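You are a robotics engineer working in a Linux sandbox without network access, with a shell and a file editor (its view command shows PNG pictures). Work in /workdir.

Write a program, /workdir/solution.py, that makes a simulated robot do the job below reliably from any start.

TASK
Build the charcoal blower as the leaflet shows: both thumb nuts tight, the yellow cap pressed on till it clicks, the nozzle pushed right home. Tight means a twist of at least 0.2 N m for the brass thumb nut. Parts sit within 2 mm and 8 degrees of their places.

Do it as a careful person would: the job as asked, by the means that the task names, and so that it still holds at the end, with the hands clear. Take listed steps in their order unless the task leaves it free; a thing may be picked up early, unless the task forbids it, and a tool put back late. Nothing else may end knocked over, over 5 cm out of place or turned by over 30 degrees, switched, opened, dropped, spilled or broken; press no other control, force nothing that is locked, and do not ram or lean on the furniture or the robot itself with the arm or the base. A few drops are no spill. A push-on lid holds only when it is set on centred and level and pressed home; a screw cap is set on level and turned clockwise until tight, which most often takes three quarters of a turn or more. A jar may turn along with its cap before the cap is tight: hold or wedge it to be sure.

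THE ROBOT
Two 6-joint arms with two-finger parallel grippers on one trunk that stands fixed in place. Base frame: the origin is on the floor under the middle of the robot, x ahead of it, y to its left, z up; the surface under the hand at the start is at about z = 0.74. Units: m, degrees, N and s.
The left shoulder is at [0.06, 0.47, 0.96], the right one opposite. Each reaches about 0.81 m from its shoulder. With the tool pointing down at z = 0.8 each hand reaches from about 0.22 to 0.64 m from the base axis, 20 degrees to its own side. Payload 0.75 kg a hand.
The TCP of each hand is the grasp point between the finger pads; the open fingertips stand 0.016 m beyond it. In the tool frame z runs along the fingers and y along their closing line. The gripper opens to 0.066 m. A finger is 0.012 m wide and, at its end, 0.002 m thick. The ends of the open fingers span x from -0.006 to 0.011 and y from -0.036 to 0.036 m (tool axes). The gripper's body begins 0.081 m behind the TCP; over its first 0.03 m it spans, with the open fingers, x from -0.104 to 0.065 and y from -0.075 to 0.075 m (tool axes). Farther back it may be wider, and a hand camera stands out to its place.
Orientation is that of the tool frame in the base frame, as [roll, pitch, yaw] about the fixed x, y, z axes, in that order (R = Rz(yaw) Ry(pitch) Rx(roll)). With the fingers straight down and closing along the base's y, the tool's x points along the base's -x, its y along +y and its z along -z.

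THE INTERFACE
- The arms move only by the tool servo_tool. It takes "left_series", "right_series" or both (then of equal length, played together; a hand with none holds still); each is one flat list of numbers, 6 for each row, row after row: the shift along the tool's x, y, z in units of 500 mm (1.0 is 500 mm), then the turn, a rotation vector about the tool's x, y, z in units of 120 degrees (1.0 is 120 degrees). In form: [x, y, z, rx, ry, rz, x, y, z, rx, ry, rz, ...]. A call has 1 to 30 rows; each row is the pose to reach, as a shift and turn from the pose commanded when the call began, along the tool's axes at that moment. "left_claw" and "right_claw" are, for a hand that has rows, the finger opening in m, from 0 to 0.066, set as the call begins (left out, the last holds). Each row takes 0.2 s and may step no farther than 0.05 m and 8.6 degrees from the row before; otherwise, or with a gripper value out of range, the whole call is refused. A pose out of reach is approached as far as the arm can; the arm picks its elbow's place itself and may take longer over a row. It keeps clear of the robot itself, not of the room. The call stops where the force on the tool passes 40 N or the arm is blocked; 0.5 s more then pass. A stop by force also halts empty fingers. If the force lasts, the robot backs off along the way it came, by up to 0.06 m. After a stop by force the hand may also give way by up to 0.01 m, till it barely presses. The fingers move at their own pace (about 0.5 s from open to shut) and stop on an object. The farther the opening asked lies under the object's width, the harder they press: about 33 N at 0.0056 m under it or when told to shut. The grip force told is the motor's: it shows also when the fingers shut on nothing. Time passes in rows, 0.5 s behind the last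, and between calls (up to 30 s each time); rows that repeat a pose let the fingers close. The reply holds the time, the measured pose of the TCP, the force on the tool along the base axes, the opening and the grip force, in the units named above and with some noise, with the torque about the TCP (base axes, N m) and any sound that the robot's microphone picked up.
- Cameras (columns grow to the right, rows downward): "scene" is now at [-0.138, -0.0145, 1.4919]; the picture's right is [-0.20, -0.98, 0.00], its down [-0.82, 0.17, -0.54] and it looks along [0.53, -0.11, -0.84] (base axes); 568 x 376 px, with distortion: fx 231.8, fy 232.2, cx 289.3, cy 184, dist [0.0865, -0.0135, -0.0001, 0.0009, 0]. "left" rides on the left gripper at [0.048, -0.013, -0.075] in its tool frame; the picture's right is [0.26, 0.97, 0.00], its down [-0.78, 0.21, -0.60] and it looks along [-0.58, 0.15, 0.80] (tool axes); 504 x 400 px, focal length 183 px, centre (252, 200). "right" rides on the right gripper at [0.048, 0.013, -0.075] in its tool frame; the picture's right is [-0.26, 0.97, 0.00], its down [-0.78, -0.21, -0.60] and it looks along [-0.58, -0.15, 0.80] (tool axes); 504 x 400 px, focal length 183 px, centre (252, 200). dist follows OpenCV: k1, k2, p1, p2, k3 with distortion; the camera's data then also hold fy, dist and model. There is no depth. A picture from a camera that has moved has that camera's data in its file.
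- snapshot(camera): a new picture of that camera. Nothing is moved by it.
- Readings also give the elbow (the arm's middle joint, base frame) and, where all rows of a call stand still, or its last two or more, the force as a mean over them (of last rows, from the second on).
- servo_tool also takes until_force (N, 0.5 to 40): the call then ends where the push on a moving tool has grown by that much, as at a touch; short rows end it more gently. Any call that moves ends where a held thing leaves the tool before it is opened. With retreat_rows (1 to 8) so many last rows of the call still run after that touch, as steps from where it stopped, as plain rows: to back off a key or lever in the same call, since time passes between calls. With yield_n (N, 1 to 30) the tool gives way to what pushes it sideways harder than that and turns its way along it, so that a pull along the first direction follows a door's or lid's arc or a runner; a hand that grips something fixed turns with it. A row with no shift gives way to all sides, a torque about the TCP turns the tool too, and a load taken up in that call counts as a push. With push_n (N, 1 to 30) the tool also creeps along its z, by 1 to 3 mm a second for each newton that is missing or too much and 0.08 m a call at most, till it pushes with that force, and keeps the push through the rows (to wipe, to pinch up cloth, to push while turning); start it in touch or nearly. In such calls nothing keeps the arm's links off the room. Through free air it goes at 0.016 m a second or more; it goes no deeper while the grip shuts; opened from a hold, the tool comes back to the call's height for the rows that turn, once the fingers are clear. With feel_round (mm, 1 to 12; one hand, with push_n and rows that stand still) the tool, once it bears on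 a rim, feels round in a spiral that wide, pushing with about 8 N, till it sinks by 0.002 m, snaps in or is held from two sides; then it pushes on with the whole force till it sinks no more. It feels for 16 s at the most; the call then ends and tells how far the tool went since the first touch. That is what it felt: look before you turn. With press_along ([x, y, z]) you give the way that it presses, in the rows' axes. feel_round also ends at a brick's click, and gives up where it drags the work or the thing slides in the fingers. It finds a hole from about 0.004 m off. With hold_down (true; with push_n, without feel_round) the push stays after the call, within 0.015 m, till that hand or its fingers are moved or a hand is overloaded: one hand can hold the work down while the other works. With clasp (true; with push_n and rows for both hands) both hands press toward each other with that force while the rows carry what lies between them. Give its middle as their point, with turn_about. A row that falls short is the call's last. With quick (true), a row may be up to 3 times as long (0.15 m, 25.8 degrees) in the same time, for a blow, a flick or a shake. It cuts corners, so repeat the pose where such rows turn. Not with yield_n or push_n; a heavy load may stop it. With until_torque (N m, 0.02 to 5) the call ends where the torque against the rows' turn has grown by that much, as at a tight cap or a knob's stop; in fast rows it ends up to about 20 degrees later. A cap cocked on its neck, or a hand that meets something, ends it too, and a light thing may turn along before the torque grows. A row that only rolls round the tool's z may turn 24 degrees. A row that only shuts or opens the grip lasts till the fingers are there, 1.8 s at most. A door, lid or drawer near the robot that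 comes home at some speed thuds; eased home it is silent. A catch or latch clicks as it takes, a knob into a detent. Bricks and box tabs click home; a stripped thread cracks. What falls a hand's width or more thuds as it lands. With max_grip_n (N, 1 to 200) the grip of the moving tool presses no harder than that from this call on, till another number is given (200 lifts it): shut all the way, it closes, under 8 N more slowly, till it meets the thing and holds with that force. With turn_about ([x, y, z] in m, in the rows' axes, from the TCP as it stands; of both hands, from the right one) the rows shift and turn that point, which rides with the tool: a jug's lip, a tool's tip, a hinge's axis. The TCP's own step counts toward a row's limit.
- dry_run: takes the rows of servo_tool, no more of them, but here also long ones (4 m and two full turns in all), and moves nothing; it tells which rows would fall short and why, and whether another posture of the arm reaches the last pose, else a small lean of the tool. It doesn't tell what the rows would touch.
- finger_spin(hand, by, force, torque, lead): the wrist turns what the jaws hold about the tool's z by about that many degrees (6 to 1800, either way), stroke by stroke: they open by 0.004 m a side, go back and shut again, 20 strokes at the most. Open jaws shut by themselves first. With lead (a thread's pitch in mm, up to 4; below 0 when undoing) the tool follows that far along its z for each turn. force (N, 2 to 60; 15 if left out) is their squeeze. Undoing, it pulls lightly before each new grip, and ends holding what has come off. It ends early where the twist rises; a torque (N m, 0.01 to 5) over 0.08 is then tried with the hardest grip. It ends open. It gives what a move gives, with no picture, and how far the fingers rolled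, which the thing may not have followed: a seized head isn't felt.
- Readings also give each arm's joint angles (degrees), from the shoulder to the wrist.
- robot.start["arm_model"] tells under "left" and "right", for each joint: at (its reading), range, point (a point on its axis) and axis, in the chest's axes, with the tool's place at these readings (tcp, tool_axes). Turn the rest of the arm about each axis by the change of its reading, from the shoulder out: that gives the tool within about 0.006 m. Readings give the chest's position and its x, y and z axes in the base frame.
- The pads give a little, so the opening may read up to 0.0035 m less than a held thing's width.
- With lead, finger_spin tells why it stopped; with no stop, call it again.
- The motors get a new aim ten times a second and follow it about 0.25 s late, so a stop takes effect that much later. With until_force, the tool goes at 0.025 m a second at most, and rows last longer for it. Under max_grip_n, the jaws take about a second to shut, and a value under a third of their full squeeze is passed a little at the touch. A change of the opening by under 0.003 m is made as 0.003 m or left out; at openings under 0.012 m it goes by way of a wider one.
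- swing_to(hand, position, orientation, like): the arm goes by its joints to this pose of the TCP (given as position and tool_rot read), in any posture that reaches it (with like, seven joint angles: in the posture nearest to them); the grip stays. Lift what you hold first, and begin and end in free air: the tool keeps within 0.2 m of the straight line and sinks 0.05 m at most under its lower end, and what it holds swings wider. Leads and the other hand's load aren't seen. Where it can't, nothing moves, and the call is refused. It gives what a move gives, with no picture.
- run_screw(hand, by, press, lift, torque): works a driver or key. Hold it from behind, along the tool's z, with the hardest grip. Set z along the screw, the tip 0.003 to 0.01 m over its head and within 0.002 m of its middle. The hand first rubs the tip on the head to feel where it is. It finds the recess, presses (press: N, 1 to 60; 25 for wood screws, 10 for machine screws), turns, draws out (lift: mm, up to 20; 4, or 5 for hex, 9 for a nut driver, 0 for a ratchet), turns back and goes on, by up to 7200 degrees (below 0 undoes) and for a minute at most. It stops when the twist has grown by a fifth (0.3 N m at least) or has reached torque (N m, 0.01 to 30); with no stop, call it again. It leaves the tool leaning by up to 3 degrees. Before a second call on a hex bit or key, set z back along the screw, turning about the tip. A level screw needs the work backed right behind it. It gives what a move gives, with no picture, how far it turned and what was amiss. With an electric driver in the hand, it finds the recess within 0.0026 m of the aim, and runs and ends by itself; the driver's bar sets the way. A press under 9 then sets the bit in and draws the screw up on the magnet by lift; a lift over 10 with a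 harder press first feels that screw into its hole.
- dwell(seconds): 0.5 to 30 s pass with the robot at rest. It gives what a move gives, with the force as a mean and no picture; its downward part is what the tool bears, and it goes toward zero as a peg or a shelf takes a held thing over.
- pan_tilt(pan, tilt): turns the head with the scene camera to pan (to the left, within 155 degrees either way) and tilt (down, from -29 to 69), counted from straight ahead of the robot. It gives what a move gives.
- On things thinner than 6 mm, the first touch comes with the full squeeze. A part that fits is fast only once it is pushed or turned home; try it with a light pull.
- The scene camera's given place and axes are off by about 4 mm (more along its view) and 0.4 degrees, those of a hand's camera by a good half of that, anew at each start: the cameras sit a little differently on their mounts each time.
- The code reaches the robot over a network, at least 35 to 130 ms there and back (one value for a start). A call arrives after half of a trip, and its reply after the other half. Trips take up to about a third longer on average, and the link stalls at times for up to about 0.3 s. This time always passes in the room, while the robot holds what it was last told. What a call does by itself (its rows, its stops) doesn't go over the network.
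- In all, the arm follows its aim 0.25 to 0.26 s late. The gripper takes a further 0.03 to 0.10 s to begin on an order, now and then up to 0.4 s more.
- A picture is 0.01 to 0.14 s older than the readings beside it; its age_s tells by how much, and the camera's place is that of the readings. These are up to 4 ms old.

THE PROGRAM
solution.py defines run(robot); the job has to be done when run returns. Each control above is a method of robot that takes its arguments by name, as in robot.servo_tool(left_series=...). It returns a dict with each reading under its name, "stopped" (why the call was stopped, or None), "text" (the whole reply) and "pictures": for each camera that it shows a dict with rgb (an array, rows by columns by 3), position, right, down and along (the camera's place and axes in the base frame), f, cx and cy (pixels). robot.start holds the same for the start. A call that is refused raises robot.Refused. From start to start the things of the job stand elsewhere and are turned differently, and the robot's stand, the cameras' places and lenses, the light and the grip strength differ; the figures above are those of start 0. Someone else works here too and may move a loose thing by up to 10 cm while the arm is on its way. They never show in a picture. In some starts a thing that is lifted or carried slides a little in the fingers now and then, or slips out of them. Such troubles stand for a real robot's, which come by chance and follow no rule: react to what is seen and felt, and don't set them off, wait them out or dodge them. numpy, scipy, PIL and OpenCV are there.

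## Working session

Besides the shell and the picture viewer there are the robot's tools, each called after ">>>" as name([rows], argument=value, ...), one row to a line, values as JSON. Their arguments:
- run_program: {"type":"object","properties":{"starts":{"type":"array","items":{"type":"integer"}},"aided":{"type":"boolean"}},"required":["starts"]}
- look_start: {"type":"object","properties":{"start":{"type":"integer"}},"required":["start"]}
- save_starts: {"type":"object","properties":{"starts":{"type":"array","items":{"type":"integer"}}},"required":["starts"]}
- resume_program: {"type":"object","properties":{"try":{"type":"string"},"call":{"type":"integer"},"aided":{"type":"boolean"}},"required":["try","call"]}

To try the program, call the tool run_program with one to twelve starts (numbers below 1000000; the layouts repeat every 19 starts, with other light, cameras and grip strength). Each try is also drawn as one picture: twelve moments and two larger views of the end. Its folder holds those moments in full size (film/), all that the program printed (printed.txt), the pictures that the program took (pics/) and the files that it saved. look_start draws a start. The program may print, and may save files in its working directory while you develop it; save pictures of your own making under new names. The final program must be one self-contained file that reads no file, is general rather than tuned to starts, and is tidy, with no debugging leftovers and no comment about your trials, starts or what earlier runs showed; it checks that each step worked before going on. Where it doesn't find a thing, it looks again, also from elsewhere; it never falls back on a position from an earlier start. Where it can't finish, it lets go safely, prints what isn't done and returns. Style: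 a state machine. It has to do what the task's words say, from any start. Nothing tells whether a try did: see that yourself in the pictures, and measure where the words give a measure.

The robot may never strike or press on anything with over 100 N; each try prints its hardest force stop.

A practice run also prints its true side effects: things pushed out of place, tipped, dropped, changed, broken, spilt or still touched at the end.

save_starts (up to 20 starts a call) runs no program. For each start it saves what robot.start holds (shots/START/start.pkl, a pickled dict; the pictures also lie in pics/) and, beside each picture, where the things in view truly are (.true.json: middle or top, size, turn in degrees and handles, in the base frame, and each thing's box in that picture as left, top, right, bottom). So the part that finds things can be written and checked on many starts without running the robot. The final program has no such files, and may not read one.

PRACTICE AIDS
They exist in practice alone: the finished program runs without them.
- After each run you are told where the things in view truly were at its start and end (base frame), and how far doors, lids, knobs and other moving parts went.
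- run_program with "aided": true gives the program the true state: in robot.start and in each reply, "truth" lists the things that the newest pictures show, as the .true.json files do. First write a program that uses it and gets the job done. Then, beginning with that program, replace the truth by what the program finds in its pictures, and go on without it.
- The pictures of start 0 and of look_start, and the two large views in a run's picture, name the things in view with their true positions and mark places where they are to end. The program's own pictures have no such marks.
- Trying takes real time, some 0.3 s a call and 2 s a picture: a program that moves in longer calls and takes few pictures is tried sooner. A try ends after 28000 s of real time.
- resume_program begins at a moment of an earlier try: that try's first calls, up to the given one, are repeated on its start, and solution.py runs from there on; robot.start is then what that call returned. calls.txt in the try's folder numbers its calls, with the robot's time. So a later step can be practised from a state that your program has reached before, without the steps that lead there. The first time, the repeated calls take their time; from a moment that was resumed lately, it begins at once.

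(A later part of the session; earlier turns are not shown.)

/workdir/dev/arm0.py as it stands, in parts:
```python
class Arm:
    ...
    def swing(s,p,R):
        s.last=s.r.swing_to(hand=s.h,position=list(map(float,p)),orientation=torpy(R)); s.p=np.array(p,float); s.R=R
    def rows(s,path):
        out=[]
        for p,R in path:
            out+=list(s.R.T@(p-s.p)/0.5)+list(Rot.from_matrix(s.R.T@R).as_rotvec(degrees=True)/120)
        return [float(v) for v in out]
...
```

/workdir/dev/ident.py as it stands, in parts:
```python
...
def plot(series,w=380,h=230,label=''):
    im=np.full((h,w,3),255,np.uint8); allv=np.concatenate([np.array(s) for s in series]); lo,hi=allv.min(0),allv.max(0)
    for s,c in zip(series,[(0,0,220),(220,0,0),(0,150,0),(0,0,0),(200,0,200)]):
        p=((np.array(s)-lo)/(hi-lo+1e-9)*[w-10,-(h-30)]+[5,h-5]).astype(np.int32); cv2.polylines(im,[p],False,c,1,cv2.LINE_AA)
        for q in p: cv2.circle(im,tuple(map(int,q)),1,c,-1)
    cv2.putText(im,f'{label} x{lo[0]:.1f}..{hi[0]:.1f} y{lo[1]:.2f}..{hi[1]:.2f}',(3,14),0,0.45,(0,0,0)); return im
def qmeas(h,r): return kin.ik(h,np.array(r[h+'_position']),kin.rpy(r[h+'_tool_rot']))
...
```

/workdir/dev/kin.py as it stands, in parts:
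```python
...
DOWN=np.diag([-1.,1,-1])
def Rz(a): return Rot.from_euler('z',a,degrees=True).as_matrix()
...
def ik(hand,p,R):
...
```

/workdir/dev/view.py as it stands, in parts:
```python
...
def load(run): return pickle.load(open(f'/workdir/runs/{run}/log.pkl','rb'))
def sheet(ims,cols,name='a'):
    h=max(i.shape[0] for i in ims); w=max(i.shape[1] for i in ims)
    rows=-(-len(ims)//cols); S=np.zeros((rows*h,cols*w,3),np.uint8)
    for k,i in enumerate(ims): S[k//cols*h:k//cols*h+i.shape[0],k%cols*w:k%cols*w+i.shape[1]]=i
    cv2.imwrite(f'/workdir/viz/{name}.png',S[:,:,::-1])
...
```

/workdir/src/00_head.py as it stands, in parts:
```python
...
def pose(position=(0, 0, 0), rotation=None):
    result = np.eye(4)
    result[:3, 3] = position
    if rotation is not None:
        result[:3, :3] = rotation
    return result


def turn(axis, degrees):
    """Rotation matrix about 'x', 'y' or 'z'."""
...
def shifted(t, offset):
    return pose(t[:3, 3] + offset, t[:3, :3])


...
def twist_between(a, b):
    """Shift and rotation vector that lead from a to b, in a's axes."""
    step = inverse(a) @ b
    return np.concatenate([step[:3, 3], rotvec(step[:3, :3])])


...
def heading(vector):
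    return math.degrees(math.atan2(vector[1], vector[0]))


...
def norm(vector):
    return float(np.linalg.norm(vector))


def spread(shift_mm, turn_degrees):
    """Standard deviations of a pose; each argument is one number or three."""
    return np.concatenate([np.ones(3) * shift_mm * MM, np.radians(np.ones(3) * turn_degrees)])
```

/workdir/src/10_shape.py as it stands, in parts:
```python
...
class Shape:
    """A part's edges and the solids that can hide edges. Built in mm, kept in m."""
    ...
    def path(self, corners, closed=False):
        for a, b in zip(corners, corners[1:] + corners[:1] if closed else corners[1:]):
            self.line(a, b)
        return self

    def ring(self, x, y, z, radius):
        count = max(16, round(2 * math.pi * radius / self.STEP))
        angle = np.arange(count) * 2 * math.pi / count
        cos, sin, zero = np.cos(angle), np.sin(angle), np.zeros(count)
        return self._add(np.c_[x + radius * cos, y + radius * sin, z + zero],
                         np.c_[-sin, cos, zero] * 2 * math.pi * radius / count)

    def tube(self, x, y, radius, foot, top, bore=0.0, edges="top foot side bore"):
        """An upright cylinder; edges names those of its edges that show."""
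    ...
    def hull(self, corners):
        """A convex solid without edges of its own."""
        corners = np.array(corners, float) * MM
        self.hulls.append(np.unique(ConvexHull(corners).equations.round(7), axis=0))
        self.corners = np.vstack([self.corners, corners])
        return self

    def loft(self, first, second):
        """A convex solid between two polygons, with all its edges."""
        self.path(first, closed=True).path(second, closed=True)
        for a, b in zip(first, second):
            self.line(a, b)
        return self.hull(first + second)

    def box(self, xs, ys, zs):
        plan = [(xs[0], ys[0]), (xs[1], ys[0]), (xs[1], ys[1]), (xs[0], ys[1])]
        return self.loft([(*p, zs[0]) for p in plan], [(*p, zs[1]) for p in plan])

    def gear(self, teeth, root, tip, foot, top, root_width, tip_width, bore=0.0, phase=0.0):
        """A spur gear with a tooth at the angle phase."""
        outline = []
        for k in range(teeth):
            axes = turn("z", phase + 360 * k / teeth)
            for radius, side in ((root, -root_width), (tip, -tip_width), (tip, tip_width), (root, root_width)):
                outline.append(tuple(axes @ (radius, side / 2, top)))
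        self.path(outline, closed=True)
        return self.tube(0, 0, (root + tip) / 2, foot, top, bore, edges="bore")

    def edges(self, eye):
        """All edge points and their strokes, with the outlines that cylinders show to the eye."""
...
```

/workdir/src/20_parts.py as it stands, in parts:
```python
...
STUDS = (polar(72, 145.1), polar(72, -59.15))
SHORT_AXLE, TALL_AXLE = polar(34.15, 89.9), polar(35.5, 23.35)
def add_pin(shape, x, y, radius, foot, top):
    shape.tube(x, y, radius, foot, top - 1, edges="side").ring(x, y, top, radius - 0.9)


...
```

```bash
cd /workdir && cat > /tmp/r.py <<'E'
def run(robot):
    h='right'; a=Arm(robot,h); b=Arm(robot,'left'); b.swing([0.3,0.4,1.0],DOWN)
    R=Rz(57)@DOWN; p=np.array([0.35,-0.02,0.85]); a.swing(p,R); data=[]
    r=robot.snapshot(camera=h); print(r.keys(), r['pictures'][h].keys())
    def step(P,tag,n=1):
        a.last=robot.servo_tool(**{h+'_series':a.rows([(P,R)]*n)}); a.p=P
        data.append(dict(tag=tag,p=P,R=R,read={u:w for u,w in a.last.items() if u not in('pictures',)}))
    for i in range(8): step(p,'zero')
    for i in range(4):
        a.last=robot.dwell(seconds=3); data.append(dict(tag='dwell',p=p,R=R,read={u:w for u,w in a.last.items() if u not in('pictures',)}))
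    for name,ax in(('rad',Rz(57)[:,0]),('tan',Rz(57)[:,1]),('z',np.array([0,0,1.]))):
        for i in range(45): p=p+ax*0.0003; step(p,name)
    pickle.dump(data,open('log.pkl','wb'))
E
cat dev/kin.py dev/arm0.py /tmp/r.py > solution.py
```

```text
(no output)
```

>>> run_program(starts=[2], aided=true)

```text
start 2: the program ran to its end; ended at 132 s after 150 calls; force stops 0; side effects: none; picture: runs/009_start2/film.png
truly, at the start (base frame, m): bronze bush middle [0.429, 0.118, 0.745], turned -61.0 degrees; fan wheel middle [0.552, 0.271, 0.761], turned 41.0 degrees; blower side plate middle [0.749, 0.294, 0.765], turned 143.0 degrees; cream double gear middle [0.446, -0.178, 0.75], turned -80.0 degrees; red crank gear middle [0.296, -0.154, 0.75], turned -137.0 degrees; blower crank middle [0.608, -0.243, 0.761], turned -27.0 degrees; blower nozzle middle [0.488, -0.37, 0.757], turned -64.0 degrees; brass thumb nut middle [0.378, 0.082, 0.747], turned 15.0 degrees; brass thumb nut middle [0.472, -0.089, 0.747], turned 19.0 degrees; yellow crank cap middle [0.472, -0.238, 0.747], turned 172.0 degrees; blue blower case middle [0.587, -0.045, 0.77], turned -90.0 degrees
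truly, at the end (base frame, m): bronze bush middle [0.429, 0.118, 0.745], turned -61.0 degrees; fan wheel middle [0.552, 0.271, 0.761], turned 41.0 degrees; blower side plate middle [0.749, 0.294, 0.765], turned 143.0 degrees; cream double gear middle [0.446, -0.178, 0.75], turned -80.0 degrees; red crank gear middle [0.296, -0.154, 0.75], turned -137.0 degrees; blower crank middle [0.608, -0.243, 0.761], turned -27.0 degrees; blower nozzle middle [0.488, -0.37, 0.757], turned -64.0 degrees; brass thumb nut middle [0.378, 0.082, 0.747], turned 15.0 degrees; brass thumb nut middle [0.472, -0.089, 0.747], turned 19.0 degrees; yellow crank cap middle [0.472, -0.238, 0.747], turned 172.0 degrees; blue blower case middle [0.587, -0.045, 0.77], turned -90.0 degrees; blue faucet lever middle [0.478, 0.502, 0.746], turned -140.0 degrees; blue gland nut middle [0.46, 0.59, 0.748], turned -90.0 degrees; brass spindle middle [0.57, 0.51, 0.766], turned -90.0 degrees; black seat ring middle [0.55, 0.58, 0.745], turned -90.0 degrees
dict_keys(['stopped', 'text', 'taken', 'truth', 'pictures']) dict_keys(['position', 'right', 'down', 'along', 'f', 'cx', 'cy', 'age_s', 'rgb'])
```

```bash
cd /workdir && python3 - <<'E'
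import sys; sys.path.insert(0,'dev')
from ident import *
D=load('009_start2'); np.set_printoptions(linewidth=200,suppress=True)
print(D[0]['read']['text'])
A=kin.Rz(57); p0=D[0]['p']
for x in D[:12]: print(x['tag'],((np.array(x['read']['right_position'])-p0)@A*1000).round(1),x['read']['right_tool_rot'],x['read']['right_joint angles'],x['read']['right_ft_force'])
ims=[]
for tag in('rad','tan','z'):
    d=[x for x in D if x['tag']==tag]; m=np.array([(np.array(x['read']['right_position'])-p0)@A*1000 for x in d]); n=np.arange(len(d))*0.3
    ims.append(plot([np.c_[n,m[:,k]-m[0,k]] for k in range(3)]+[np.c_[n,n]],label=tag))
    q=np.array([qmeas('right',x['read']) for x in d]); c=np.array([kin.ik('right',x['p'],x['R']) for x in d])
    for j in ((1,3,5) if tag!='tan' else (0,3,6)): ims.append(plot([np.c_[n,q[:,j]-c[0,j]],np.c_[n,c[:,j]-c[0,j]]],label=f'j{j}'))
sheet(ims,4)
E
```

```text
clock: 4.1
left_position: [0.2986, 0.3988, 0.9957]
left_tool_rot: [179.7, -0.9, -179.9]
left_ft_force: [2.8, -2.0, 1.1]
left_mean force: [2.96, -1.38, 0.86]
left_moment: [0.03, 0.09, 0.08]
left_finger_gap: 0.0661
left_gripper_force: 0.1
left_joint angles: [16.6, -18.7, 0.0, 121.7, 0.0, 78.0, 16.7]
left_elbow: [0.0221, 0.481, 1.2631]
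right_position: [0.3471, -0.026, 0.8396]
right_tool_rot: [-179.9, -1.8, -123.7]
right_ft_force: [-4.5, -5.3, 0.9]
right_mean force: [-4.31, -6.7, 0.57]
right_moment: [-0.04, 0.06, -0.09]
right_finger_gap: 0.0661
right_gripper_force: 0.0
right_joint angles: [57.1, 43.9, 0.0, 64.7, -0.1, 73.2, 0.7]
right_elbow: [0.1961, -0.259, 1.1351]
right joints allow a turn about the tool's z of: [170.0, -170.0]
chest position: [-0.0, 0.0, 0.96]
chest axes: [[1.0, 0.0, 0.0], [0.0, 1.0, 0.0], [0.0, 0.0, 1.0]]
head pan, tilt: [-10.2, 49.1]
zero [ -6.6  -0.8 -10.4] [-179.9, -1.8, -123.7] [57.1, 43.9, 0.0, 64.7, -0.1, 73.2, 0.7] [-4.5, -5.3, 0.9]
zero [ -6.5  -0.9 -10.4] [-179.9, -1.8, -123.7] [57.1, 43.9, 0.0, 64.7, -0.1, 73.2, 0.7] [-3.8, -5.9, 0.5]
zero [ -6.3  -0.8 -10.3] [-179.9, -1.8, -123.6] [57.1, 43.9, 0.0, 64.7, -0.1, 73.2, 0.7] [-4.3, -6.7, 0.5]
zero [ -6.2  -0.8 -10.3] [-179.9, -1.7, -123.6] [57.1, 43.9, 0.0, 64.6, -0.1, 73.2, 0.7] [-3.6, -6.0, 0.6]
zero [ -6.1  -0.7 -10.3] [-179.9, -1.7, -123.6] [57.1, 43.9, 0.0, 64.6, -0.1, 73.2, 0.7] [-3.1, -5.5, 1.1]
zero [ -5.8  -1.  -10.3] [-179.9, -1.7, -123.6] [57.1, 43.9, 0.0, 64.6, -0.1, 73.2, 0.7] [-3.1, -5.3, 1.1]
zero [ -5.7  -1.  -10.3] [-179.9, -1.7, -123.6] [57.1, 44.0, 0.0, 64.6, -0.1, 73.2, 0.7] [-3.1, -5.4, 0.6]
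zero [ -5.6  -1.  -10.3] [-179.9, -1.7, -123.6] [57.1, 44.0, 0.0, 64.5, -0.1, 73.2, 0.7] [-3.0, -4.7, 1.2]
dwell [ -5.3  -0.8 -10.3] [-179.9, -1.6, -123.4] [57.1, 44.0, 0.0, 64.4, -0.1, 73.2, 0.5] [-2.6, -4.6, 0.9]
dwell [ -5.   -0.9 -10.3] [-179.9, -1.5, -123.4] [57.1, 44.0, 0.0, 64.4, -0.1, 73.2, 0.5] [-1.8, -3.0, 0.2]
dwell [ -4.7  -0.8 -10.4] [-179.9, -1.5, -123.4] [57.1, 44.1, 0.0, 64.3, 0.0, 73.1, 0.5] [-1.7, -2.2, 0.6]
dwell [ -4.4  -0.7 -10.3] [-179.9, -1.5, -123.4] [57.1, 44.1, 0.0, 64.3, 0.0, 73.1, 0.5] [-2.0, -1.8, 0.3]
```

View /workdir/viz/a.png

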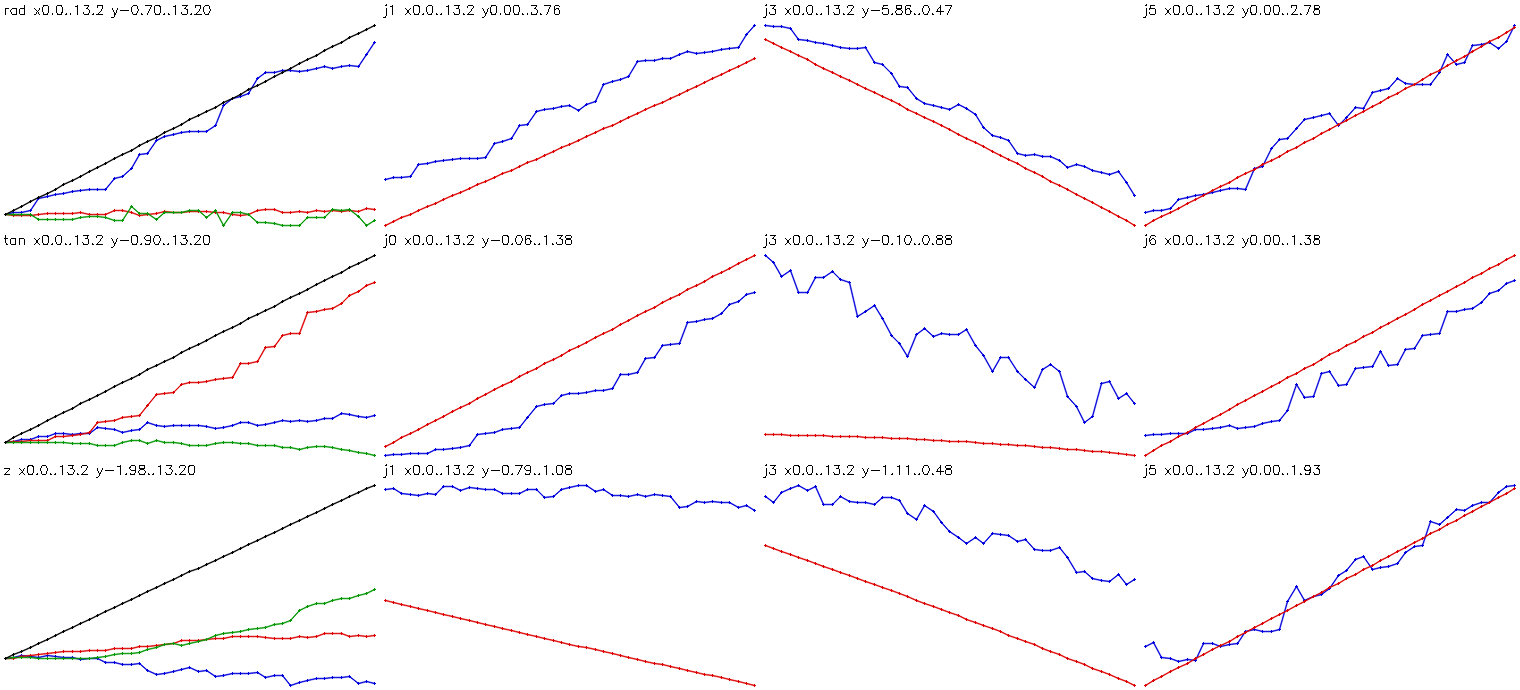

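```bash
cd /workdir && cat > /tmp/r.py <<'E'
def run(robot):
    h='right'; a=Arm(robot,h); b=Arm(robot,'left'); b.swing([0.3,0.4,1.0],DOWN)
    R=Rz(57)@DOWN; p=np.array([0.35,-0.02,0.85]); a.swing(p,R); data=[]
    def step(Ps,tag,**kw):
        a.last=robot.servo_tool(**{h+'_series':a.rows([(P,R) for P in Ps])},**kw); a.p=Ps[-1]
        data.append(dict(tag=tag,p=a.p,R=R,read={u:w for u,w in a.last.items() if u not in('pictures',)}))
    t=Rz(57)[:,1]
    for s in(0.00001,0.00005,0.0001,0.0003,0.001,0.003):
        for i in range(20): step([p+t*s*(i%2)],f'alt{s}')
    for i in range(20): step([p+t*0.001*(i%2)]*4,f'still')
    for i in range(20): step([a.p+(p+t*0.001*(i%2)-a.p)*k/10 for k in range(1,11)],f'slow')
    for i in range(20): step([p+t*0.001*(i%2)],f'until',until_force=30)
    for i in range(20): step([p+t*0.001*(i%2)],f'quick',quick=True)
    for i in range(20): step([p+t*0.001*(i%2)],f'yield',yield_n=30)
    pickle.dump(data,open('log.pkl','wb'))
E
cat dev/kin.py dev/arm0.py /tmp/r.py > solution.py
```

```text
(no output)
```

>>> run_program(starts=[2], aided=true)

```text
start 2: the program ran to its end; ended at 227 s after 222 calls; force stops 0; side effects: none; picture: runs/010_start2/film.png
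truly, at the start (base frame, m): bronze bush middle [0.429, 0.118, 0.745], turned -61.0 degrees; fan wheel middle [0.552, 0.271, 0.761], turned 41.0 degrees; blower side plate middle [0.749, 0.294, 0.765], turned 143.0 degrees; cream double gear middle [0.446, -0.178, 0.75], turned -80.0 degrees; red crank gear middle [0.296, -0.154, 0.75], turned -137.0 degrees; blower crank middle [0.608, -0.243, 0.761], turned -27.0 degrees; blower nozzle middle [0.488, -0.37, 0.757], turned -64.0 degrees; brass thumb nut middle [0.378, 0.082, 0.747], turned 15.0 degrees; brass thumb nut middle [0.472, -0.089, 0.747], turned 19.0 degrees; yellow crank cap middle [0.472, -0.238, 0.747], turned 172.0 degrees; blue blower case middle [0.587, -0.045, 0.77], turned -90.0 degrees
truly, at the end (base frame, m): bronze bush middle [0.429, 0.118, 0.745], turned -61.0 degrees; fan wheel middle [0.552, 0.271, 0.761], turned 41.0 degrees; blower side plate middle [0.749, 0.294, 0.765], turned 143.0 degrees; cream double gear middle [0.446, -0.178, 0.75], turned -80.0 degrees; red crank gear middle [0.296, -0.154, 0.75], turned -137.0 degrees; blower nozzle middle [0.488, -0.37, 0.757], turned -64.0 degrees; brass thumb nut middle [0.378, 0.082, 0.747], turned 15.0 degrees; brass thumb nut middle [0.472, -0.089, 0.747], turned 19.0 degrees; yellow crank cap middle [0.472, -0.238, 0.747], turned 172.0 degrees; blue blower case middle [0.587, -0.045, 0.77], turned -90.0 degrees; blue faucet lever middle [0.478, 0.502, 0.746], turned -140.0 degrees; blue gland nut middle [0.46, 0.59, 0.748], turned -90.0 degrees; brass spindle middle [0.57, 0.51, 0.766], turned -90.0 degrees; black seat ring middle [0.55, 0.58, 0.745], turned -90.0 degrees
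```

```bash
cd /workdir && python3 - <<'E'
import sys; sys.path.insert(0,'dev')
from ident import *
D=load('010_start2'); np.set_printoptions(linewidth=200,suppress=True)
A=kin.Rz(57)
for tag in dict.fromkeys(x['tag'] for x in D):
    d=[x for x in D if x['tag']==tag]; m=np.array([(np.array(x['read']['right_position'])-x['p'])@A*1000 for x in d])
    q=np.array([qmeas('right',x['read']) for x in d]); c=np.array([kin.ik('right',x['p'],x['R']) for x in d]); e=(q-c)[:,[0,1,3,4,5,6]]
    print(tag.ljust(10),'pos',m.mean(0).round(1),(np.diff(m[::2],axis=0).std(0)/1.41).round(2),'q',(np.diff(e[::2],axis=0).std(0)/1.41).round(2),'j7',e[:12,5].round(1))
E
```

```text
alt1e-05   pos [ -5.3  -0.9 -10.2] [0.09 0.03 0.05] q [0.   0.03 0.06 0.   0.06 0.05] j7 [0.6 0.6 0.5 0.5 0.5 0.5 0.6 0.6 0.4 0.4 0.4 0.4]
alt5e-05   pos [ -4.2  -0.6 -10.6] [0.04 0.04 0.03] q [0.01 0.01 0.01 0.02 0.   0.04] j7 [0.4 0.4 0.4 0.4 0.4 0.4 0.2 0.2 0.2 0.2 0.2 0.2]
alt0.0001  pos [ -4.2  -0.4 -11.3] [0.2  0.04 0.06] q [0.   0.02 0.04 0.   0.06 0.  ] j7 [0.2 0.2 0.2 0.2 0.2 0.2 0.2 0.2 0.2 0.2 0.3 0.2]
alt0.0003  pos [ -4.7  -0.2 -11.9] [0.21 0.04 0.04] q [0.   0.03 0.06 0.   0.1  0.02] j7 [0.3 0.1 0.2 0.1 0.2 0.1 0.2 0.1 0.2 0.1 0.2 0.2]
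alt0.001   pos [ -4.1  -0.4 -11.5] [0.13 0.03 0.05] q [0.   0.02 0.04 0.   0.03 0.  ] j7 [0.2 0.1 0.2 0.1 0.2 0.1 0.2 0.1 0.2 0.1 0.2 0.1]
alt0.003   pos [ -4.5  -0.9 -12.5] [0.16 0.03 0.23] q [0.   0.02 0.06 0.   0.05 0.02] j7 [ 0.2 -0.1  0.2 -0.1  0.2 -0.1  0.2 -0.1  0.3 -0.1  0.2 -0.2]
still      pos [ -5.4   0.2 -13.4] [0.32 0.03 0.47] q [0.   0.03 0.12 0.   0.11 0.  ] j7 [0.2 0.1 0.2 0.1 0.2 0.1 0.2 0.1 0.2 0.1 0.2 0.1]
slow       pos [ -4.6  -0.  -12.7] [0.4  0.08 0.36] q [0.01 0.04 0.1  0.   0.06 0.01] j7 [0.1 0.1 0.2 0.  0.2 0.  0.2 0.1 0.2 0.1 0.1 0. ]
until      pos [ -4.4  -0.2 -12.6] [0.04 0.04 0.06] q [0.   0.01 0.02 0.   0.03 0.  ] j7 [0.1 0.  0.1 0.  0.1 0.  0.1 0.  0.1 0.  0.1 0. ]
quick      pos [ -4.   -0.3 -12.3] [0.2  0.03 0.05] q [0.   0.02 0.03 0.   0.04 0.  ] j7 [ 0.1  0.   0.1 -0.   0.1 -0.   0.1 -0.   0.1  0.   0.1  0. ]
yield      pos [ -3.8  -0.5 -12.6] [0.06 0.06 0.04] q [0.01 0.02 0.05 0.   0.04 0.01] j7 [ 0.1  0.   0.1  0.   0.1  0.   0.1  0.   0.1 -0.   0.1 -0. ]
```

```bash
cd /workdir && python3 - <<'E'
import sys; sys.path.insert(0,'dev')
from ident import *
np.set_printoptions(linewidth=200,suppress=True)
D=load('009_start2'); A=kin.Rz(57); p0=D[0]['p']
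for x in [x for x in D if x['tag']=='tan'][10:34]:
    r=x['read']; print(((np.array(r['right_position'])-x['p'])@A*1000).round(1),r['right_joint angles'],kin.ik('right',x['p'],x['R']).round(2)[[0,1,3,5,6]],(np.array(r['right_ft_force'])@A).round(1))
D=load('010_start2')
for x in [x for x in D if x['tag']=='still']:
    r=x['read']; print(((np.array(r['right_position'])-x['p'])@A*1000).round(1),r['right_joint angles'],(np.array(r['right_mean force'])@A).round(1))
E
```

```text
[ -5.2  -2.9 -10.7] [57.2, 47.2, 0.0, 58.6, 0.0, 75.8, 0.4] [57.54 46.24 58.07 75.69  0.54] [-3.2 -0.4  1.5]
[ -4.8  -2.5 -10.8] [57.3, 47.2, 0.0, 58.5, 0.0, 75.8, 0.4] [57.57 46.24 58.07 75.69  0.57] [-1.2 -0.9  1.1]
[ -4.9  -2.7 -10.8] [57.3, 47.2, 0.0, 58.5, 0.0, 75.8, 0.4] [57.6  46.24 58.06 75.69  0.6 ] [-4.6 -0.   1.9]
[ -4.9  -2.9 -10.8] [57.3, 47.2, 0.0, 58.5, 0.0, 75.8, 0.4] [57.63 46.24 58.06 75.69  0.63] [-4.6  0.3 -0.2]
[ -5.2  -3.  -10.6] [57.3, 47.2, 0.0, 58.4, 0.0, 76.0, 0.4] [57.67 46.25 58.06 75.69  0.67] [-8.9 -0.6 -0.1]
[ -5.   -3.2 -10.5] [57.4, 47.2, 0.0, 58.4, 0.0, 76.0, 0.4] [57.7  46.25 58.06 75.69  0.7 ] [-5.8 -0.2  0.2]
[ -4.9  -3.5 -10.5] [57.4, 47.2, 0.0, 58.4, 0.0, 76.0, 0.5] [57.73 46.25 58.06 75.7   0.73] [-1.8 -0.5  0.6]
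[ -4.4  -3.1 -10.7] [57.4, 47.3, 0.0, 58.4, 0.0, 76.0, 0.5] [57.76 46.25 58.06 75.7   0.76] [-0.2 -0.8  1. ]
[ -4.7  -2.6 -10.5] [57.5, 47.3, 0.0, 58.4, 0.0, 76.0, 0.6] [57.79 46.25 58.05 75.7   0.79] [-1.2 -0.5  0. ]
[ -4.7  -2.8 -10.6] [57.5, 47.3, 0.0, 58.4, 0.0, 76.0, 0.6] [57.82 46.25 58.05 75.7   0.82] [-3.7 -0.5  0.4]
[ -4.6  -3.1 -10.6] [57.5, 47.3, 0.0, 58.4, 0.0, 76.0, 0.6] [57.85 46.25 58.05 75.7   0.85] [-2.9  0.2  0.1]
[ -4.7  -2.8 -10.7] [57.6, 47.3, 0.0, 58.3, 0.0, 76.0, 0.7] [57.88 46.25 58.05 75.7   0.88] [-0.1 -0.2  1.6]
[ -4.6  -2.9 -10.8] [57.6, 47.3, 0.0, 58.3, 0.0, 76.0, 0.7] [57.92 46.25 58.05 75.7   0.92] [0.3 0.2 0.5]
[ -4.6  -3.2 -10.8] [57.6, 47.3, 0.0, 58.4, 0.0, 76.0, 0.7] [57.95 46.26 58.04 75.7   0.95] [-3.5  0.3 -0.5]
[ -4.7  -3.4 -10.8] [57.6, 47.3, 0.0, 58.3, 0.0, 76.0, 0.7] [57.98 46.26 58.04 75.7   0.98] [-3.8 -0.1  0.7]
[ -4.9  -3.6 -10.7] [57.6, 47.3, 0.0, 58.3, 0.0, 76.1, 0.8] [58.01 46.26 58.04 75.7   1.01] [-8.6 -0.3  0.9]
[ -4.8  -3.9 -10.6] [57.7, 47.3, 0.0, 58.3, 0.0, 76.1, 0.8] [58.04 46.26 58.04 75.71  1.04] [-8.5 -1.2  0.3]
[ -4.6  -4.1 -10.6] [57.7, 47.3, 0.0, 58.2, 0.0, 76.1, 0.8] [58.07 46.26 58.03 75.71  1.07] [-0.7  0.   0.7]
[ -4.4  -3.4 -10.7] [57.7, 47.3, 0.0, 58.2, 0.0, 76.0, 0.8] [58.1  46.26 58.03 75.71  1.1 ] [ 0.6 -0.7  0.9]
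[ -4.4  -3.7 -10.7] [57.7, 47.3, 0.0, 58.2, 0.0, 76.0, 0.8] [58.13 46.26 58.03 75.71  1.13] [-0.2 -1.7  0.1]
[ -4.6  -3.9 -10.8] [57.8, 47.3, 0.0, 58.2, 0.0, 76.1, 0.8] [58.17 46.26 58.02 75.71  1.17] [-4.5 -0.6  0.7]
[ -4.5  -3.2 -10.8] [57.9, 47.3, 0.0, 58.2, 0.0, 76.1, 1.0] [58.2  46.27 58.02 75.71  1.2 ] [-5.3 -1.   0.2]
[ -4.5  -3.4 -10.8] [57.9, 47.4, 0.0, 58.2, 0.0, 76.1, 1.0] [58.23 46.27 58.02 75.71  1.23] [-5.6 -0.4  0.2]
[ -4.3  -2.9 -11. ] [58.0, 47.4, 0.0, 58.2, 0.0, 76.0, 1.1] [58.26 46.27 58.02 75.71  1.26] [ 0.6 -0.2  1.2]
[ -4.7   0.9 -12.6] [57.3, 44.3, 0.0, 64.3, 0.0, 73.0, 0.4] [-3.3  0.1  0.1]
[ -4.6  -0.2 -12.5] [57.3, 44.3, 0.0, 64.3, 0.0, 73.0, 0.4] [-1.9  0.2  0.3]
[ -4.6   0.8 -12.5] [57.3, 44.3, 0.0, 64.3, 0.0, 73.0, 0.4] [-1.7  0.2  0.1]
[ -4.5  -0.2 -12.5] [57.3, 44.3, 0.0, 64.3, 0.0, 73.0, 0.4] [-1.1 -0.   0.3]
[ -4.4   0.9 -12.6] [57.3, 44.3, 0.0, 64.3, 0.0, 73.0, 0.4] [2.6 0.2 0. ]
[ -4.5  -0.2 -12.6] [57.3, 44.3, 0.0, 64.3, 0.0, 73.0, 0.4] [ 3.1 -0.1 -0.1]
[ -5.5   0.7 -14.5] [57.3, 44.3, 0.0, 64.7, 0.0, 72.8, 0.4] [ 5.5 -0.  -0.2]
[ -6.1  -0.3 -14.4] [57.3, 44.3, 0.0, 64.7, 0.0, 72.9, 0.4] [-0.1 -0.1 -0.7]
[ -5.9   0.7 -14.3] [57.3, 44.3, 0.0, 64.7, 0.0, 72.9, 0.4] [ 0.4  0.1 -0.4]
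[ -5.9  -0.3 -14.3] [57.3, 44.3, 0.0, 64.7, 0.0, 72.9, 0.4] [0.3 0.1 0.2]
[ -5.9   0.6 -14.2] [57.3, 44.3, 0.0, 64.7, 0.0, 72.9, 0.4] [ 0.7  0.2 -0.2]
[ -5.9  -0.4 -14.1] [57.3, 44.3, 0.0, 64.7, 0.0, 72.9, 0.4] [-0.4 -0.  -0.2]
[ -6.2   0.6 -13.8] [57.3, 44.3, 0.0, 64.6, 0.0, 73.0, 0.3] [-4.9  0.1 -0.4]
[ -6.   -0.4 -13.6] [57.3, 44.3, 0.0, 64.6, 0.0, 73.0, 0.3] [-3.1 -0.1 -0.4]
[ -5.9   0.6 -13.5] [57.3, 44.3, 0.0, 64.6, 0.0, 73.0, 0.3] [-3.   0.  -0.4]
[ -5.7  -0.4 -13.3] [57.3, 44.3, 0.0, 64.5, 0.0, 73.0, 0.3] [-2.4  0.1 -0.5]
[ -5.9   0.6 -13.3] [57.3, 44.3, 0.0, 64.5, 0.0, 73.1, 0.3] [-4.1  0.2 -0.6]
[ -5.7  -0.4 -13.2] [57.3, 44.3, 0.0, 64.5, 0.0, 73.1, 0.3] [-1.8  0.  -0.1]
[ -5.5   0.6 -13.1] [57.3, 44.3, 0.0, 64.5, 0.0, 73.1, 0.3] [0.2 0.  0.2]
[ -5.4  -0.4 -13.1] [57.3, 44.3, 0.0, 64.5, 0.0, 73.0, 0.3] [ 1.2 -0.1  0.1]
```

```bash
cd /workdir && cat >> src/20_parts.py <<'E'


def plate_shape():
    shape = Shape().tube(0, 0, 60, 0, 3, bore=17, edges="top bore")
    for x, y in STUDS:
        shape.tube(x, y, 12.8, 0, 3.4, bore=3.3, edges="top bore")
    for (x, y), collar, top in ((SHORT_AXLE, 6, 27.7), (TALL_AXLE, 18.1, 49.6)):
        shape.tube(x, y, 7, 3, collar, edges="top side")
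        add_pin(shape, x, y, 3.95, collar, top)
    return shape


def fan_shape():
    shape = Shape().tube(0, 0, 50, 0, 3).tube(0, 0, 8.1, 3, 30, edges="side")
    for k in range(10):
        plan = [turn("z", 36 * k)[:2, :2] @ p for p in ((10.5, -0.93), (49.7, -0.93), (49.7, 0.93), (10.5, 0.93))]
        shape.loft([(*p, 3) for p in plan], [(*p, 22.3) for p in plan])
    return shape.gear(10, 7.6, 11.8, 30, 42.4, 3.4, 1.55, bore=3.6)


def cream_shape():
    shape = Shape().gear(24, 21.7, 25.85, 0, 8.8, 3.47, 1.49, phase=7.5, foot_shows=True)
    return shape.gear(10, 7.6, 11.75, 8.8, 20.8, 3.4, 1.5, bore=4.03, phase=22.3)


def red_shape():
    shape = Shape().gear(28, 25.8, 30, 0, 8.7, 3.47, 1.37, phase=0.4, foot_shows=True)
    return shape.box((-8.1, 8.1), (-8.1, 8.1), (8.7, 20.8)).ring(0, 0, 20.8, 4.04)


def crank_shape():
    shape = Shape().tube(0, 0, 15.9, 0, 8.9, bore=8.3, edges="top foot side")
    shape.path([(-8.3, -8.3, 8.9), (8.3, -8.3, 8.9), (8.3, 8.3, 8.9), (-8.3, 8.3, 8.9)], closed=True)
    shape.box((12, 55.2), (-7.9, 7.9), (0, 4.75)).tube(55.2, 0, 7.9, 0, 4.75, edges="foot")
    return shape.tube(55.2, 0, 9, 8, 38, edges="side").tube(55.2, 0, 6.5, 38, 42.5, edges="top")


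def nozzle_shape():
    socket, waist, mouth = ([(x, -w, low), (x, w, low), (x, w, high), (x, -w, high)] for x, w, low, high in
                            ((0, 17.5, 0, 35.2), (51.8, 17.5, 0, 35.2), (88, 22.2, 11.7, 25.5)))
    return Shape().loft(socket, waist).loft(waist, mouth)


def nut_shape():
    return Shape().tube(0, 0, 12.7, 5.7, 15, bore=3.3).tube(0, 0, 7, 0, 5.7, edges="")


def cap_shape():
    return Shape().tube(0, 0, 11.1, 0, 12.8).tube(0, 0, 9, 12.8, 15, edges="")


def bush_shape():
    return Shape().tube(0, 0, 8, 0, 9.3, bore=3.73)


def finger_shape(side):
    """One finger in tool axes, from the plane of its tip's inner face; side is +1 or -1."""
    def mirrored(*points):
        return [(x, side * y, z) for x, y, z in points]

    heel, toe, back = (-0.33, -0.18, 14.6), (8.96, -0.18, 14.6), (-24.74, 6.67, -52)
    brow, crest = (8.96, 3.4, 14.6), (16.08, 18.07, -20)
    shape = Shape().path(mirrored(back, heel, toe)).path(mirrored(brow, crest))
    shape.path(mirrored((8.23, 4.2, -28), (11.53, 5.95, -45)))
    shape.hull(mirrored(heel, toe, back, brow, crest, (20, 27, -41), (17, 5.5, -41), (-26, 7.5, -60), (-26, 30, -60)))
    knuckle = [(17, -41), (25, -49), (27.5, -55), (25, -62), (25, -90), (-20, -90), (-20, -60)]
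    return shape.hull(mirrored(*[(x, y, z) for x, z in knuckle for y in (6, 32)]))
E
python3 - <<'E'
s=open('/workdir/src/10_shape.py').read()
s=s.replace("bore=0.0, phase=0.0):","bore=0.0, phase=0.0, foot_shows=False):").replace("""        self.path(outline, closed=True)
        return self.tube(0""","""        self.path(outline, closed=True)
        if foot_shows:
            self.path([(x, y, foot) for x, y, _ in outline], closed=True)
        return self.tube(0""")
open('/workdir/src/10_shape.py','w').write(s)
E
cat > src/40_arm.py <<'E'

# ---------------------------------------------------------------- the arms

SHOULDERS = {"left": np.array([0.06, 0.47, 0.96]), "right": np.array([0.06, -0.47, 0.96])}
UPPER_ARM, FOREARM, HAND = np.array([0.06, 0.0, 0.3]), 0.3, 0.2
WRIST_TO_TOOL = turn("y", 90)
JOINT_RANGE = np.array([(-170, 170), (-100, 68), (17, 170), (-150, 150), (8, 123), (-170, 170)])
OPEN = 0.066


def pose_at(side, q):
    """The tool's pose for waist, shoulder, elbow, forearm roll, wrist pitch and wrist roll."""
    upper = turn("z", q[0]) @ turn("y", q[1])
    fore = upper @ turn("y", q[2] - 90)
    rotation = fore @ turn("x", q[3]) @ turn("y", q[4]) @ turn("x", q[5]) @ WRIST_TO_TOOL
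    return pose(SHOULDERS[side] + upper @ UPPER_ARM + FOREARM * fore[:, 0] + HAND * rotation[:, 2], rotation)


def joints_at(side, tool):
    """The joint angles for a pose; one that is too far gives the stretched arm."""
    wrist = tool[:3, 3] - HAND * tool[:3, 2] - SHOULDERS[side]
    upper, span = norm(UPPER_ARM), min(norm(wrist), norm(UPPER_ARM) + FOREARM)
    crook = math.degrees(math.atan2(UPPER_ARM[0], UPPER_ARM[2]))
    bend, lift = (math.degrees(math.acos(np.clip(c, -1, 1))) for c in (
        (span ** 2 - upper ** 2 - FOREARM ** 2) / (2 * upper * FOREARM),
        (span ** 2 + upper ** 2 - FOREARM ** 2) / (2 * upper * span)))
    waist, elbow = heading(wrist), bend + crook
    shoulder = math.degrees(math.atan2(norm(wrist[:2]), wrist[2])) - lift - crook
    own = (turn("z", waist) @ turn("y", shoulder + elbow - 90)).T @ tool[:3, :3]
    roll, pitch = heading((-own[2, 2], own[1, 2])), math.degrees(math.acos(np.clip(own[0, 2], -1, 1)))
    closing = (turn("x", roll) @ turn("y", pitch)).T @ own[:, 1]
    return np.array([waist, shoulder, elbow, roll, pitch, heading(closing[1:])])


def joint_rates(side, q):
    """The tool's twist for one degree of each joint, as columns."""
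    here = pose_at(side, q)
    return np.array([twist_between(here, pose_at(side, q + 0.01 * step)) for step in np.eye(6)]).T * 100


def pointing_down(bearing, lean=0.0, spin=0.0):
    """Tool axes with the fingers down, leaning out along the bearing, and spun about themselves."""
    return turn("z", bearing) @ turn("y", 180 - lean) @ turn("z", spin)


class Arm:
    """One arm, steered by its motors' readings. It learns how far each joint trails its command."""

    def __init__(self, robot, side):
        self.robot, self.side = robot, side
        self.sag = np.array([0.0, 1.1, 0.35, 0.0, 0.15, 0.0])
        self.slack = np.array([0.27, 0.6, 0.3, 0.08, 0.05, 0.15])
        self.take(robot.start)
        self.command = self.reading

    def take(self, reply):
        self.reply = reply
        angles = reply[self.side + "_tool_rot"]
        self.reading = pose(reply[self.side + "_position"], Rotation.from_euler("xyz", angles, degrees=True).as_matrix())
        self.q = joints_at(self.side, self.reading)
        self.gap = reply[self.side + "_finger_gap"]
        self.force = np.array(reply[self.side + "_ft_force"])

    def swing(self, target):
        angles = Rotation.from_matrix(target[:3, :3]).as_euler("xyz", degrees=True)
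        self.take(self.robot.swing_to(hand=self.side, position=target[:3, 3].tolist(), orientation=angles.tolist()))
        self.command = target

    def play(self, poses, claw=None, **options):
        """Command these poses, one for each row."""
        if claw is not None:
            options[self.side + "_claw"] = float(np.clip(claw, 0, OPEN))
        for first in range(0, len(poses), 30):
            part = poses[first:first + 30]
            rows = np.array([twist_between(self.command, p) for p in part]) / np.repeat([0.5, math.radians(120)], 3)
            self.take(self.robot.servo_tool(**{self.side + "_series": rows.ravel().tolist()}, **options))
            self.command = part[-1]

    def aim(self, q, way):
        """The command that brings the joints to q when they come this way (signs)."""
        return pose_at(self.side, q - self.sag + self.slack * way)

    def learn(self, way):
        surprise = np.clip(joints_at(self.side, self.command) - self.q - (self.slack * way - self.sag), -1, 1)
        self.sag -= 0.55 * surprise * np.abs(way)
        self.slack = np.clip(self.slack + 0.15 * surprise * way, 0.02, 1.0)

    def rows_to(self, command, step=0.04):
        """Rows from the present command to this one, in a straight line of the joints."""
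        first, last = joints_at(self.side, self.command), joints_at(self.side, command)
        for count in range(1, 400):
            poses = [pose_at(self.side, first + (last - first) * k / count) for k in range(1, count)] + [command]
            steps = np.array([twist_between(a, b) for a, b in zip([self.command] + poses, poses)])
            if np.linalg.norm(steps[:, :3], axis=1).max() < step and np.linalg.norm(steps[:, 3:], axis=1).max() < 0.14:
                return poses

    def go(self, target, **options):
        goal = joints_at(self.side, target)
        way = np.clip((goal - self.q) / 0.3, -1, 1)
        rows = self.rows_to(self.aim(goal, way))
        self.play(rows + rows[-1:], **options)
        self.learn(way)

    def settle(self, target, within=0.4 * MM, tries=12):
        """Bring the tool to the target, the last of the way with the joints that stick least."""
        readiness = np.array([0.3, 0.25, 0.12, 1.0, 1.0, 1.0])
        scale = 1 / spread(0.2, 0.6)
        for count in range(tries):
            miss = twist_between(self.reading, target)
            if norm(miss[:3]) < within and norm(miss[3:]) < math.radians(0.8):
                break
            rates = joint_rates(self.side, self.q) * scale[:, None]
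            ease = readiness * max(1.0, norm(miss[:3]) / MM, math.degrees(norm(miss[3:]))) ** 2
            step = np.linalg.solve(rates.T @ rates + np.diag(ease ** -2 / 4), rates.T @ (miss * scale))
            way = np.clip(step / 0.06, -1, 1)
            self.play([self.aim(self.q + step, way)] * 2)
            self.learn(way)
        return count
E
cat > /tmp/r.py <<'E'

import pickle
def run(robot):
    A={h:Arm(robot,h) for h in('left','right')}
    home={h:pose(SHOULDERS[h]+(0.25,0,0.04),pointing_down(0)) for h in A}
    for h in A: A[h].swing(home[h])
    rng=np.random.default_rng(1); data=[]; pics=[]
    for h,sg in(('right',-1),('left',1)):
        a=A[h]; n=0
        while n<22:
            p=np.array([rng.uniform(0.28,0.66),sg*rng.uniform(-0.03,0.36),rng.uniform(0.85,0.98)])
            T=pose(p,pointing_down(heading(p-SHOULDERS[h]),rng.choice([0,0,0,-20,15,30]),rng.uniform(-110,110)))
            q=joints_at(h,T)
            if (q<JOINT_RANGE[:,0]+5).any() or (q>JOINT_RANGE[:,1]-3).any(): continue
            up=[shifted(t,(0,0,max(0,0.92-t[2,3]))) for t in (a.command,T)]
            if min(joints_at(h,u)[2] for u in up)<20: continue
            n+=1
            a.go(up[0]); a.go(up[1]); a.go(T); e0=twist_between(a.reading,T)
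            c=[a.settle(T)]; e=[twist_between(a.reading,T)]
            r=robot.snapshot(camera=h); pics.append(dict(hand=h,pic=r['pictures'][h],truth=r['truth'],reading=a.reading,gap=a.gap,q=a.q))
            if n<8:
                for d in([1,0,0],[0,1,0],[0,0,-2],[-1,-1,0],[0,0,-3]):
                    T=shifted(T,np.array(d)*MM); c.append(a.settle(T)); e.append(twist_between(a.reading,T))
            print(h,q.round(0),(e0[:3]*1000).round(1),c,np.round([norm(x[:3])*1000 for x in e],1),np.round([math.degrees(norm(x[3:])) for x in e],1),a.sag.round(2),a.slack.round(2),file=open('out.txt','a'))
        a.go(shifted(a.command,(0,0,max(0,0.92-a.command[2,3])))); a.go(home[h])
    pickle.dump(pics,open('log.pkl','wb'))
E
cat src/*.py /tmp/r.py > solution.py; python3 -c "
exec(open('solution.py').read())
T=pose((0.4,0,0.85),pointing_down(50,10,30)); q=joints_at('right',T); print(q,np.abs(pose_at('right',q)-T).max(),pointing_down(0).round(1))"
```

```text
[54.3798277  45.60308085 59.87388929 -0.84146571 64.55404342 34.67510632] 1.6653345369377348e-16 [[-1.  0.  0.]
 [ 0.  1.  0.]
 [-0.  0. -1.]]
```

>>> run_program(starts=[0,2,6,9], aided=true)

```text
start 0: the program ran to its end; ended at 1097 s after 1065 calls; force stops 0; side effects: none; picture: runs/011_start0/film.png
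truly, at the start (base frame, m): bronze bush middle [0.462, -0.37, 0.745], turned -42.0 degrees; fan wheel middle [0.338, 0.226, 0.761], turned 71.0 degrees; blower side plate middle [0.589, 0.18, 0.765], turned -90.0 degrees; cream double gear middle [0.379, -0.292, 0.75], turned 47.0 degrees; red crank gear middle [0.595, -0.232, 0.75], turned -54.0 degrees; blower crank middle [0.375, -0.184, 0.761], turned -137.0 degrees; blower nozzle middle [0.686, -0.201, 0.757], turned -80.0 degrees; brass thumb nut middle [0.389, 0.079, 0.747], turned -101.0 degrees; brass thumb nut middle [0.443, 0.112, 0.747], turned -70.0 degrees; yellow crank cap middle [0.445, -0.021, 0.747], turned 111.0 degrees; blue blower case middle [0.587, -0.045, 0.77], turned -90.0 degrees
truly, at the end (base frame, m): bronze bush middle [0.462, -0.37, 0.745], turned -42.0 degrees; fan wheel middle [0.338, 0.226, 0.761], turned 71.0 degrees; blower side plate middle [0.589, 0.18, 0.765], turned -90.0 degrees; cream double gear middle [0.379, -0.292, 0.75], turned 47.0 degrees; red crank gear middle [0.595, -0.232, 0.75], turned -54.0 degrees; blower crank middle [0.375, -0.184, 0.761], turned -137.0 degrees; blower nozzle middle [0.686, -0.201, 0.757], turned -80.0 degrees; brass thumb nut middle [0.389, 0.079, 0.747], turned -101.0 degrees; brass thumb nut middle [0.443, 0.112, 0.747], turned -70.0 degrees; yellow crank cap middle [0.445, -0.021, 0.747], turned 111.0 degrees; blue faucet lever middle [0.478, 0.502, 0.746], turned -140.0 degrees; blue gland nut middle [0.46, 0.59, 0.748], turned -90.0 degrees; brass spindle middle [0.57, 0.51, 0.766], turned -90.0 degrees; black seat ring middle [0.55, 0.58, 0.745], turned -90.0 degrees

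start 2: the program ran to its end; ended at 1241 s after 1181 calls; force stops 0; side effects: none; picture: runs/011_start2/film.png
truly, at the start (base frame, m): bronze bush middle [0.429, 0.118, 0.745], turned -61.0 degrees; fan wheel middle [0.552, 0.271, 0.761], turned 41.0 degrees; blower side plate middle [0.749, 0.294, 0.765], turned 143.0 degrees; cream double gear middle [0.446, -0.178, 0.75], turned -80.0 degrees; red crank gear middle [0.296, -0.154, 0.75], turned -137.0 degrees; blower crank middle [0.608, -0.243, 0.761], turned -27.0 degrees; blower nozzle middle [0.488, -0.37, 0.757], turned -64.0 degrees; brass thumb nut middle [0.378, 0.082, 0.747], turned 15.0 degrees; brass thumb nut middle [0.472, -0.089, 0.747], turned 19.0 degrees; yellow crank cap middle [0.472, -0.238, 0.747], turned 172.0 degrees; blue blower case middle [0.587, -0.045, 0.77], turned -90.0 degrees
truly, at the end (base frame, m): bronze bush middle [0.429, 0.118, 0.745], turned -61.0 degrees; fan wheel middle [0.552, 0.271, 0.761], turned 41.0 degrees; blower side plate middle [0.749, 0.294, 0.765], turned 143.0 degrees; cream double gear middle [0.446, -0.178, 0.75], turned -80.0 degrees; red crank gear middle [0.296, -0.154, 0.75], turned -137.0 degrees; blower crank middle [0.608, -0.243, 0.761], turned -27.0 degrees; blower nozzle middle [0.488, -0.37, 0.757], turned -64.0 degrees; brass thumb nut middle [0.378, 0.082, 0.747], turned 15.0 degrees; brass thumb nut middle [0.472, -0.089, 0.747], turned 19.0 degrees; yellow crank cap middle [0.472, -0.238, 0.747], turned 172.0 degrees; blue faucet lever middle [0.478, 0.502, 0.746], turned -140.0 degrees; blue gland nut middle [0.46, 0.59, 0.748], turned -90.0 degrees; brass spindle middle [0.57, 0.51, 0.766], turned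 -90.0 degrees; black seat ring middle [0.55, 0.58, 0.745], turned -90.0 degrees

start 6: the program ran to its end; ended at 1092 s after 1054 calls; force stops 0; side effects: none; picture: runs/011_start6/film.png
truly, at the start (base frame, m): bronze bush middle [0.614, -0.203, 0.745], turned 137.0 degrees; fan wheel middle [0.431, 0.202, 0.761], turned 63.0 degrees; blower side plate middle [0.634, 0.318, 0.765], turned 169.0 degrees; cream double gear middle [0.546, -0.19, 0.75], turned 19.0 degrees; red crank gear middle [0.279, -0.288, 0.75], turned 39.0 degrees; blower crank middle [0.312, -0.159, 0.761], turned 167.0 degrees; blower nozzle middle [0.618, -0.33, 0.757], turned 31.0 degrees; brass thumb nut middle [0.344, 0.072, 0.747], turned 87.0 degrees; brass thumb nut middle [0.415, 0.084, 0.747], turned 106.0 degrees; yellow crank cap middle [0.465, -0.146, 0.747], turned -33.0 degrees; blue blower case middle [0.587, -0.045, 0.77], turned -90.0 degrees
truly, at the end (base frame, m): bronze bush middle [0.614, -0.203, 0.745], turned 137.0 degrees; fan wheel middle [0.431, 0.202, 0.761], turned 63.0 degrees; blower side plate middle [0.634, 0.318, 0.765], turned 169.0 degrees; cream double gear middle [0.546, -0.19, 0.75], turned 19.0 degrees; red crank gear middle [0.279, -0.288, 0.75], turned 39.0 degrees; blower crank middle [0.312, -0.159, 0.761], turned 167.0 degrees; blower nozzle middle [0.618, -0.33, 0.757], turned 31.0 degrees; brass thumb nut middle [0.344, 0.072, 0.747], turned 87.0 degrees; brass thumb nut middle [0.415, 0.084, 0.747], turned 106.0 degrees; yellow crank cap middle [0.465, -0.146, 0.747], turned -33.0 degrees; blue faucet lever middle [0.478, 0.502, 0.746], turned -140.0 degrees; blue gland nut middle [0.46, 0.59, 0.748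], turned -90.0 degrees; brass spindle middle [0.57, 0.51, 0.766], turned -90.0 degrees; black seat ring middle [0.55, 0.58, 0.745], turned -90.0 degrees

start 9: the program ran to its end; ended at 1123 s after 1120 calls; force stops 0; side effects: none; picture: runs/011_start9/film.png
truly, at the start (base frame, m): bronze bush middle [0.433, -0.078, 0.745], turned 11.0 degrees; fan wheel middle [0.33, 0.324, 0.761], turned -176.0 degrees; blower side plate middle [0.573, 0.332, 0.765], turned -73.0 degrees; cream double gear middle [0.563, -0.252, 0.75], turned 105.0 degrees; red crank gear middle [0.372, 0.028, 0.75], turned -98.0 degrees; blower crank middle [0.59, -0.06, 0.761], turned 23.0 degrees; blower nozzle middle [0.464, -0.18, 0.757], turned 113.0 degrees; brass thumb nut middle [0.445, 0.203, 0.747], turned -41.0 degrees; brass thumb nut middle [0.37, 0.21, 0.747], turned 68.0 degrees; yellow crank cap middle [0.419, 0.118, 0.747], turned 86.0 degrees; blue blower case middle [0.587, 0.105, 0.77], turned -90.0 degrees; blower leaflet middle [0.829, 0.1, 0.873], turned -90.0 degrees
truly, at the end (base frame, m): bronze bush middle [0.433, -0.078, 0.745], turned 11.0 degrees; fan wheel middle [0.33, 0.324, 0.761], turned -176.0 degrees; blower side plate middle [0.573, 0.332, 0.765], turned -73.0 degrees; cream double gear middle [0.563, -0.252, 0.75], turned 105.0 degrees; red crank gear middle [0.372, 0.028, 0.75], turned -98.0 degrees; blower crank middle [0.59, -0.06, 0.761], turned 23.0 degrees; blower nozzle middle [0.464, -0.18, 0.757], turned 113.0 degrees; brass thumb nut middle [0.445, 0.203, 0.747], turned -41.0 degrees; brass thumb nut middle [0.37, 0.21, 0.747], turned 68.0 degrees; yellow crank cap middle [0.419, 0.118, 0.747],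 turned 86.0 degrees; blue faucet lever middle [0.478, 0.652, 0.746], turned -140.0 degrees; blue gland nut middle [0.46, 0.74, 0.748], turned -90.0 degrees; brass spindle middle [0.57, 0.66, 0.766], turned -90.0 degrees; black seat ring middle [0.55, 0.73, 0.745], turned -90.0 degrees
```

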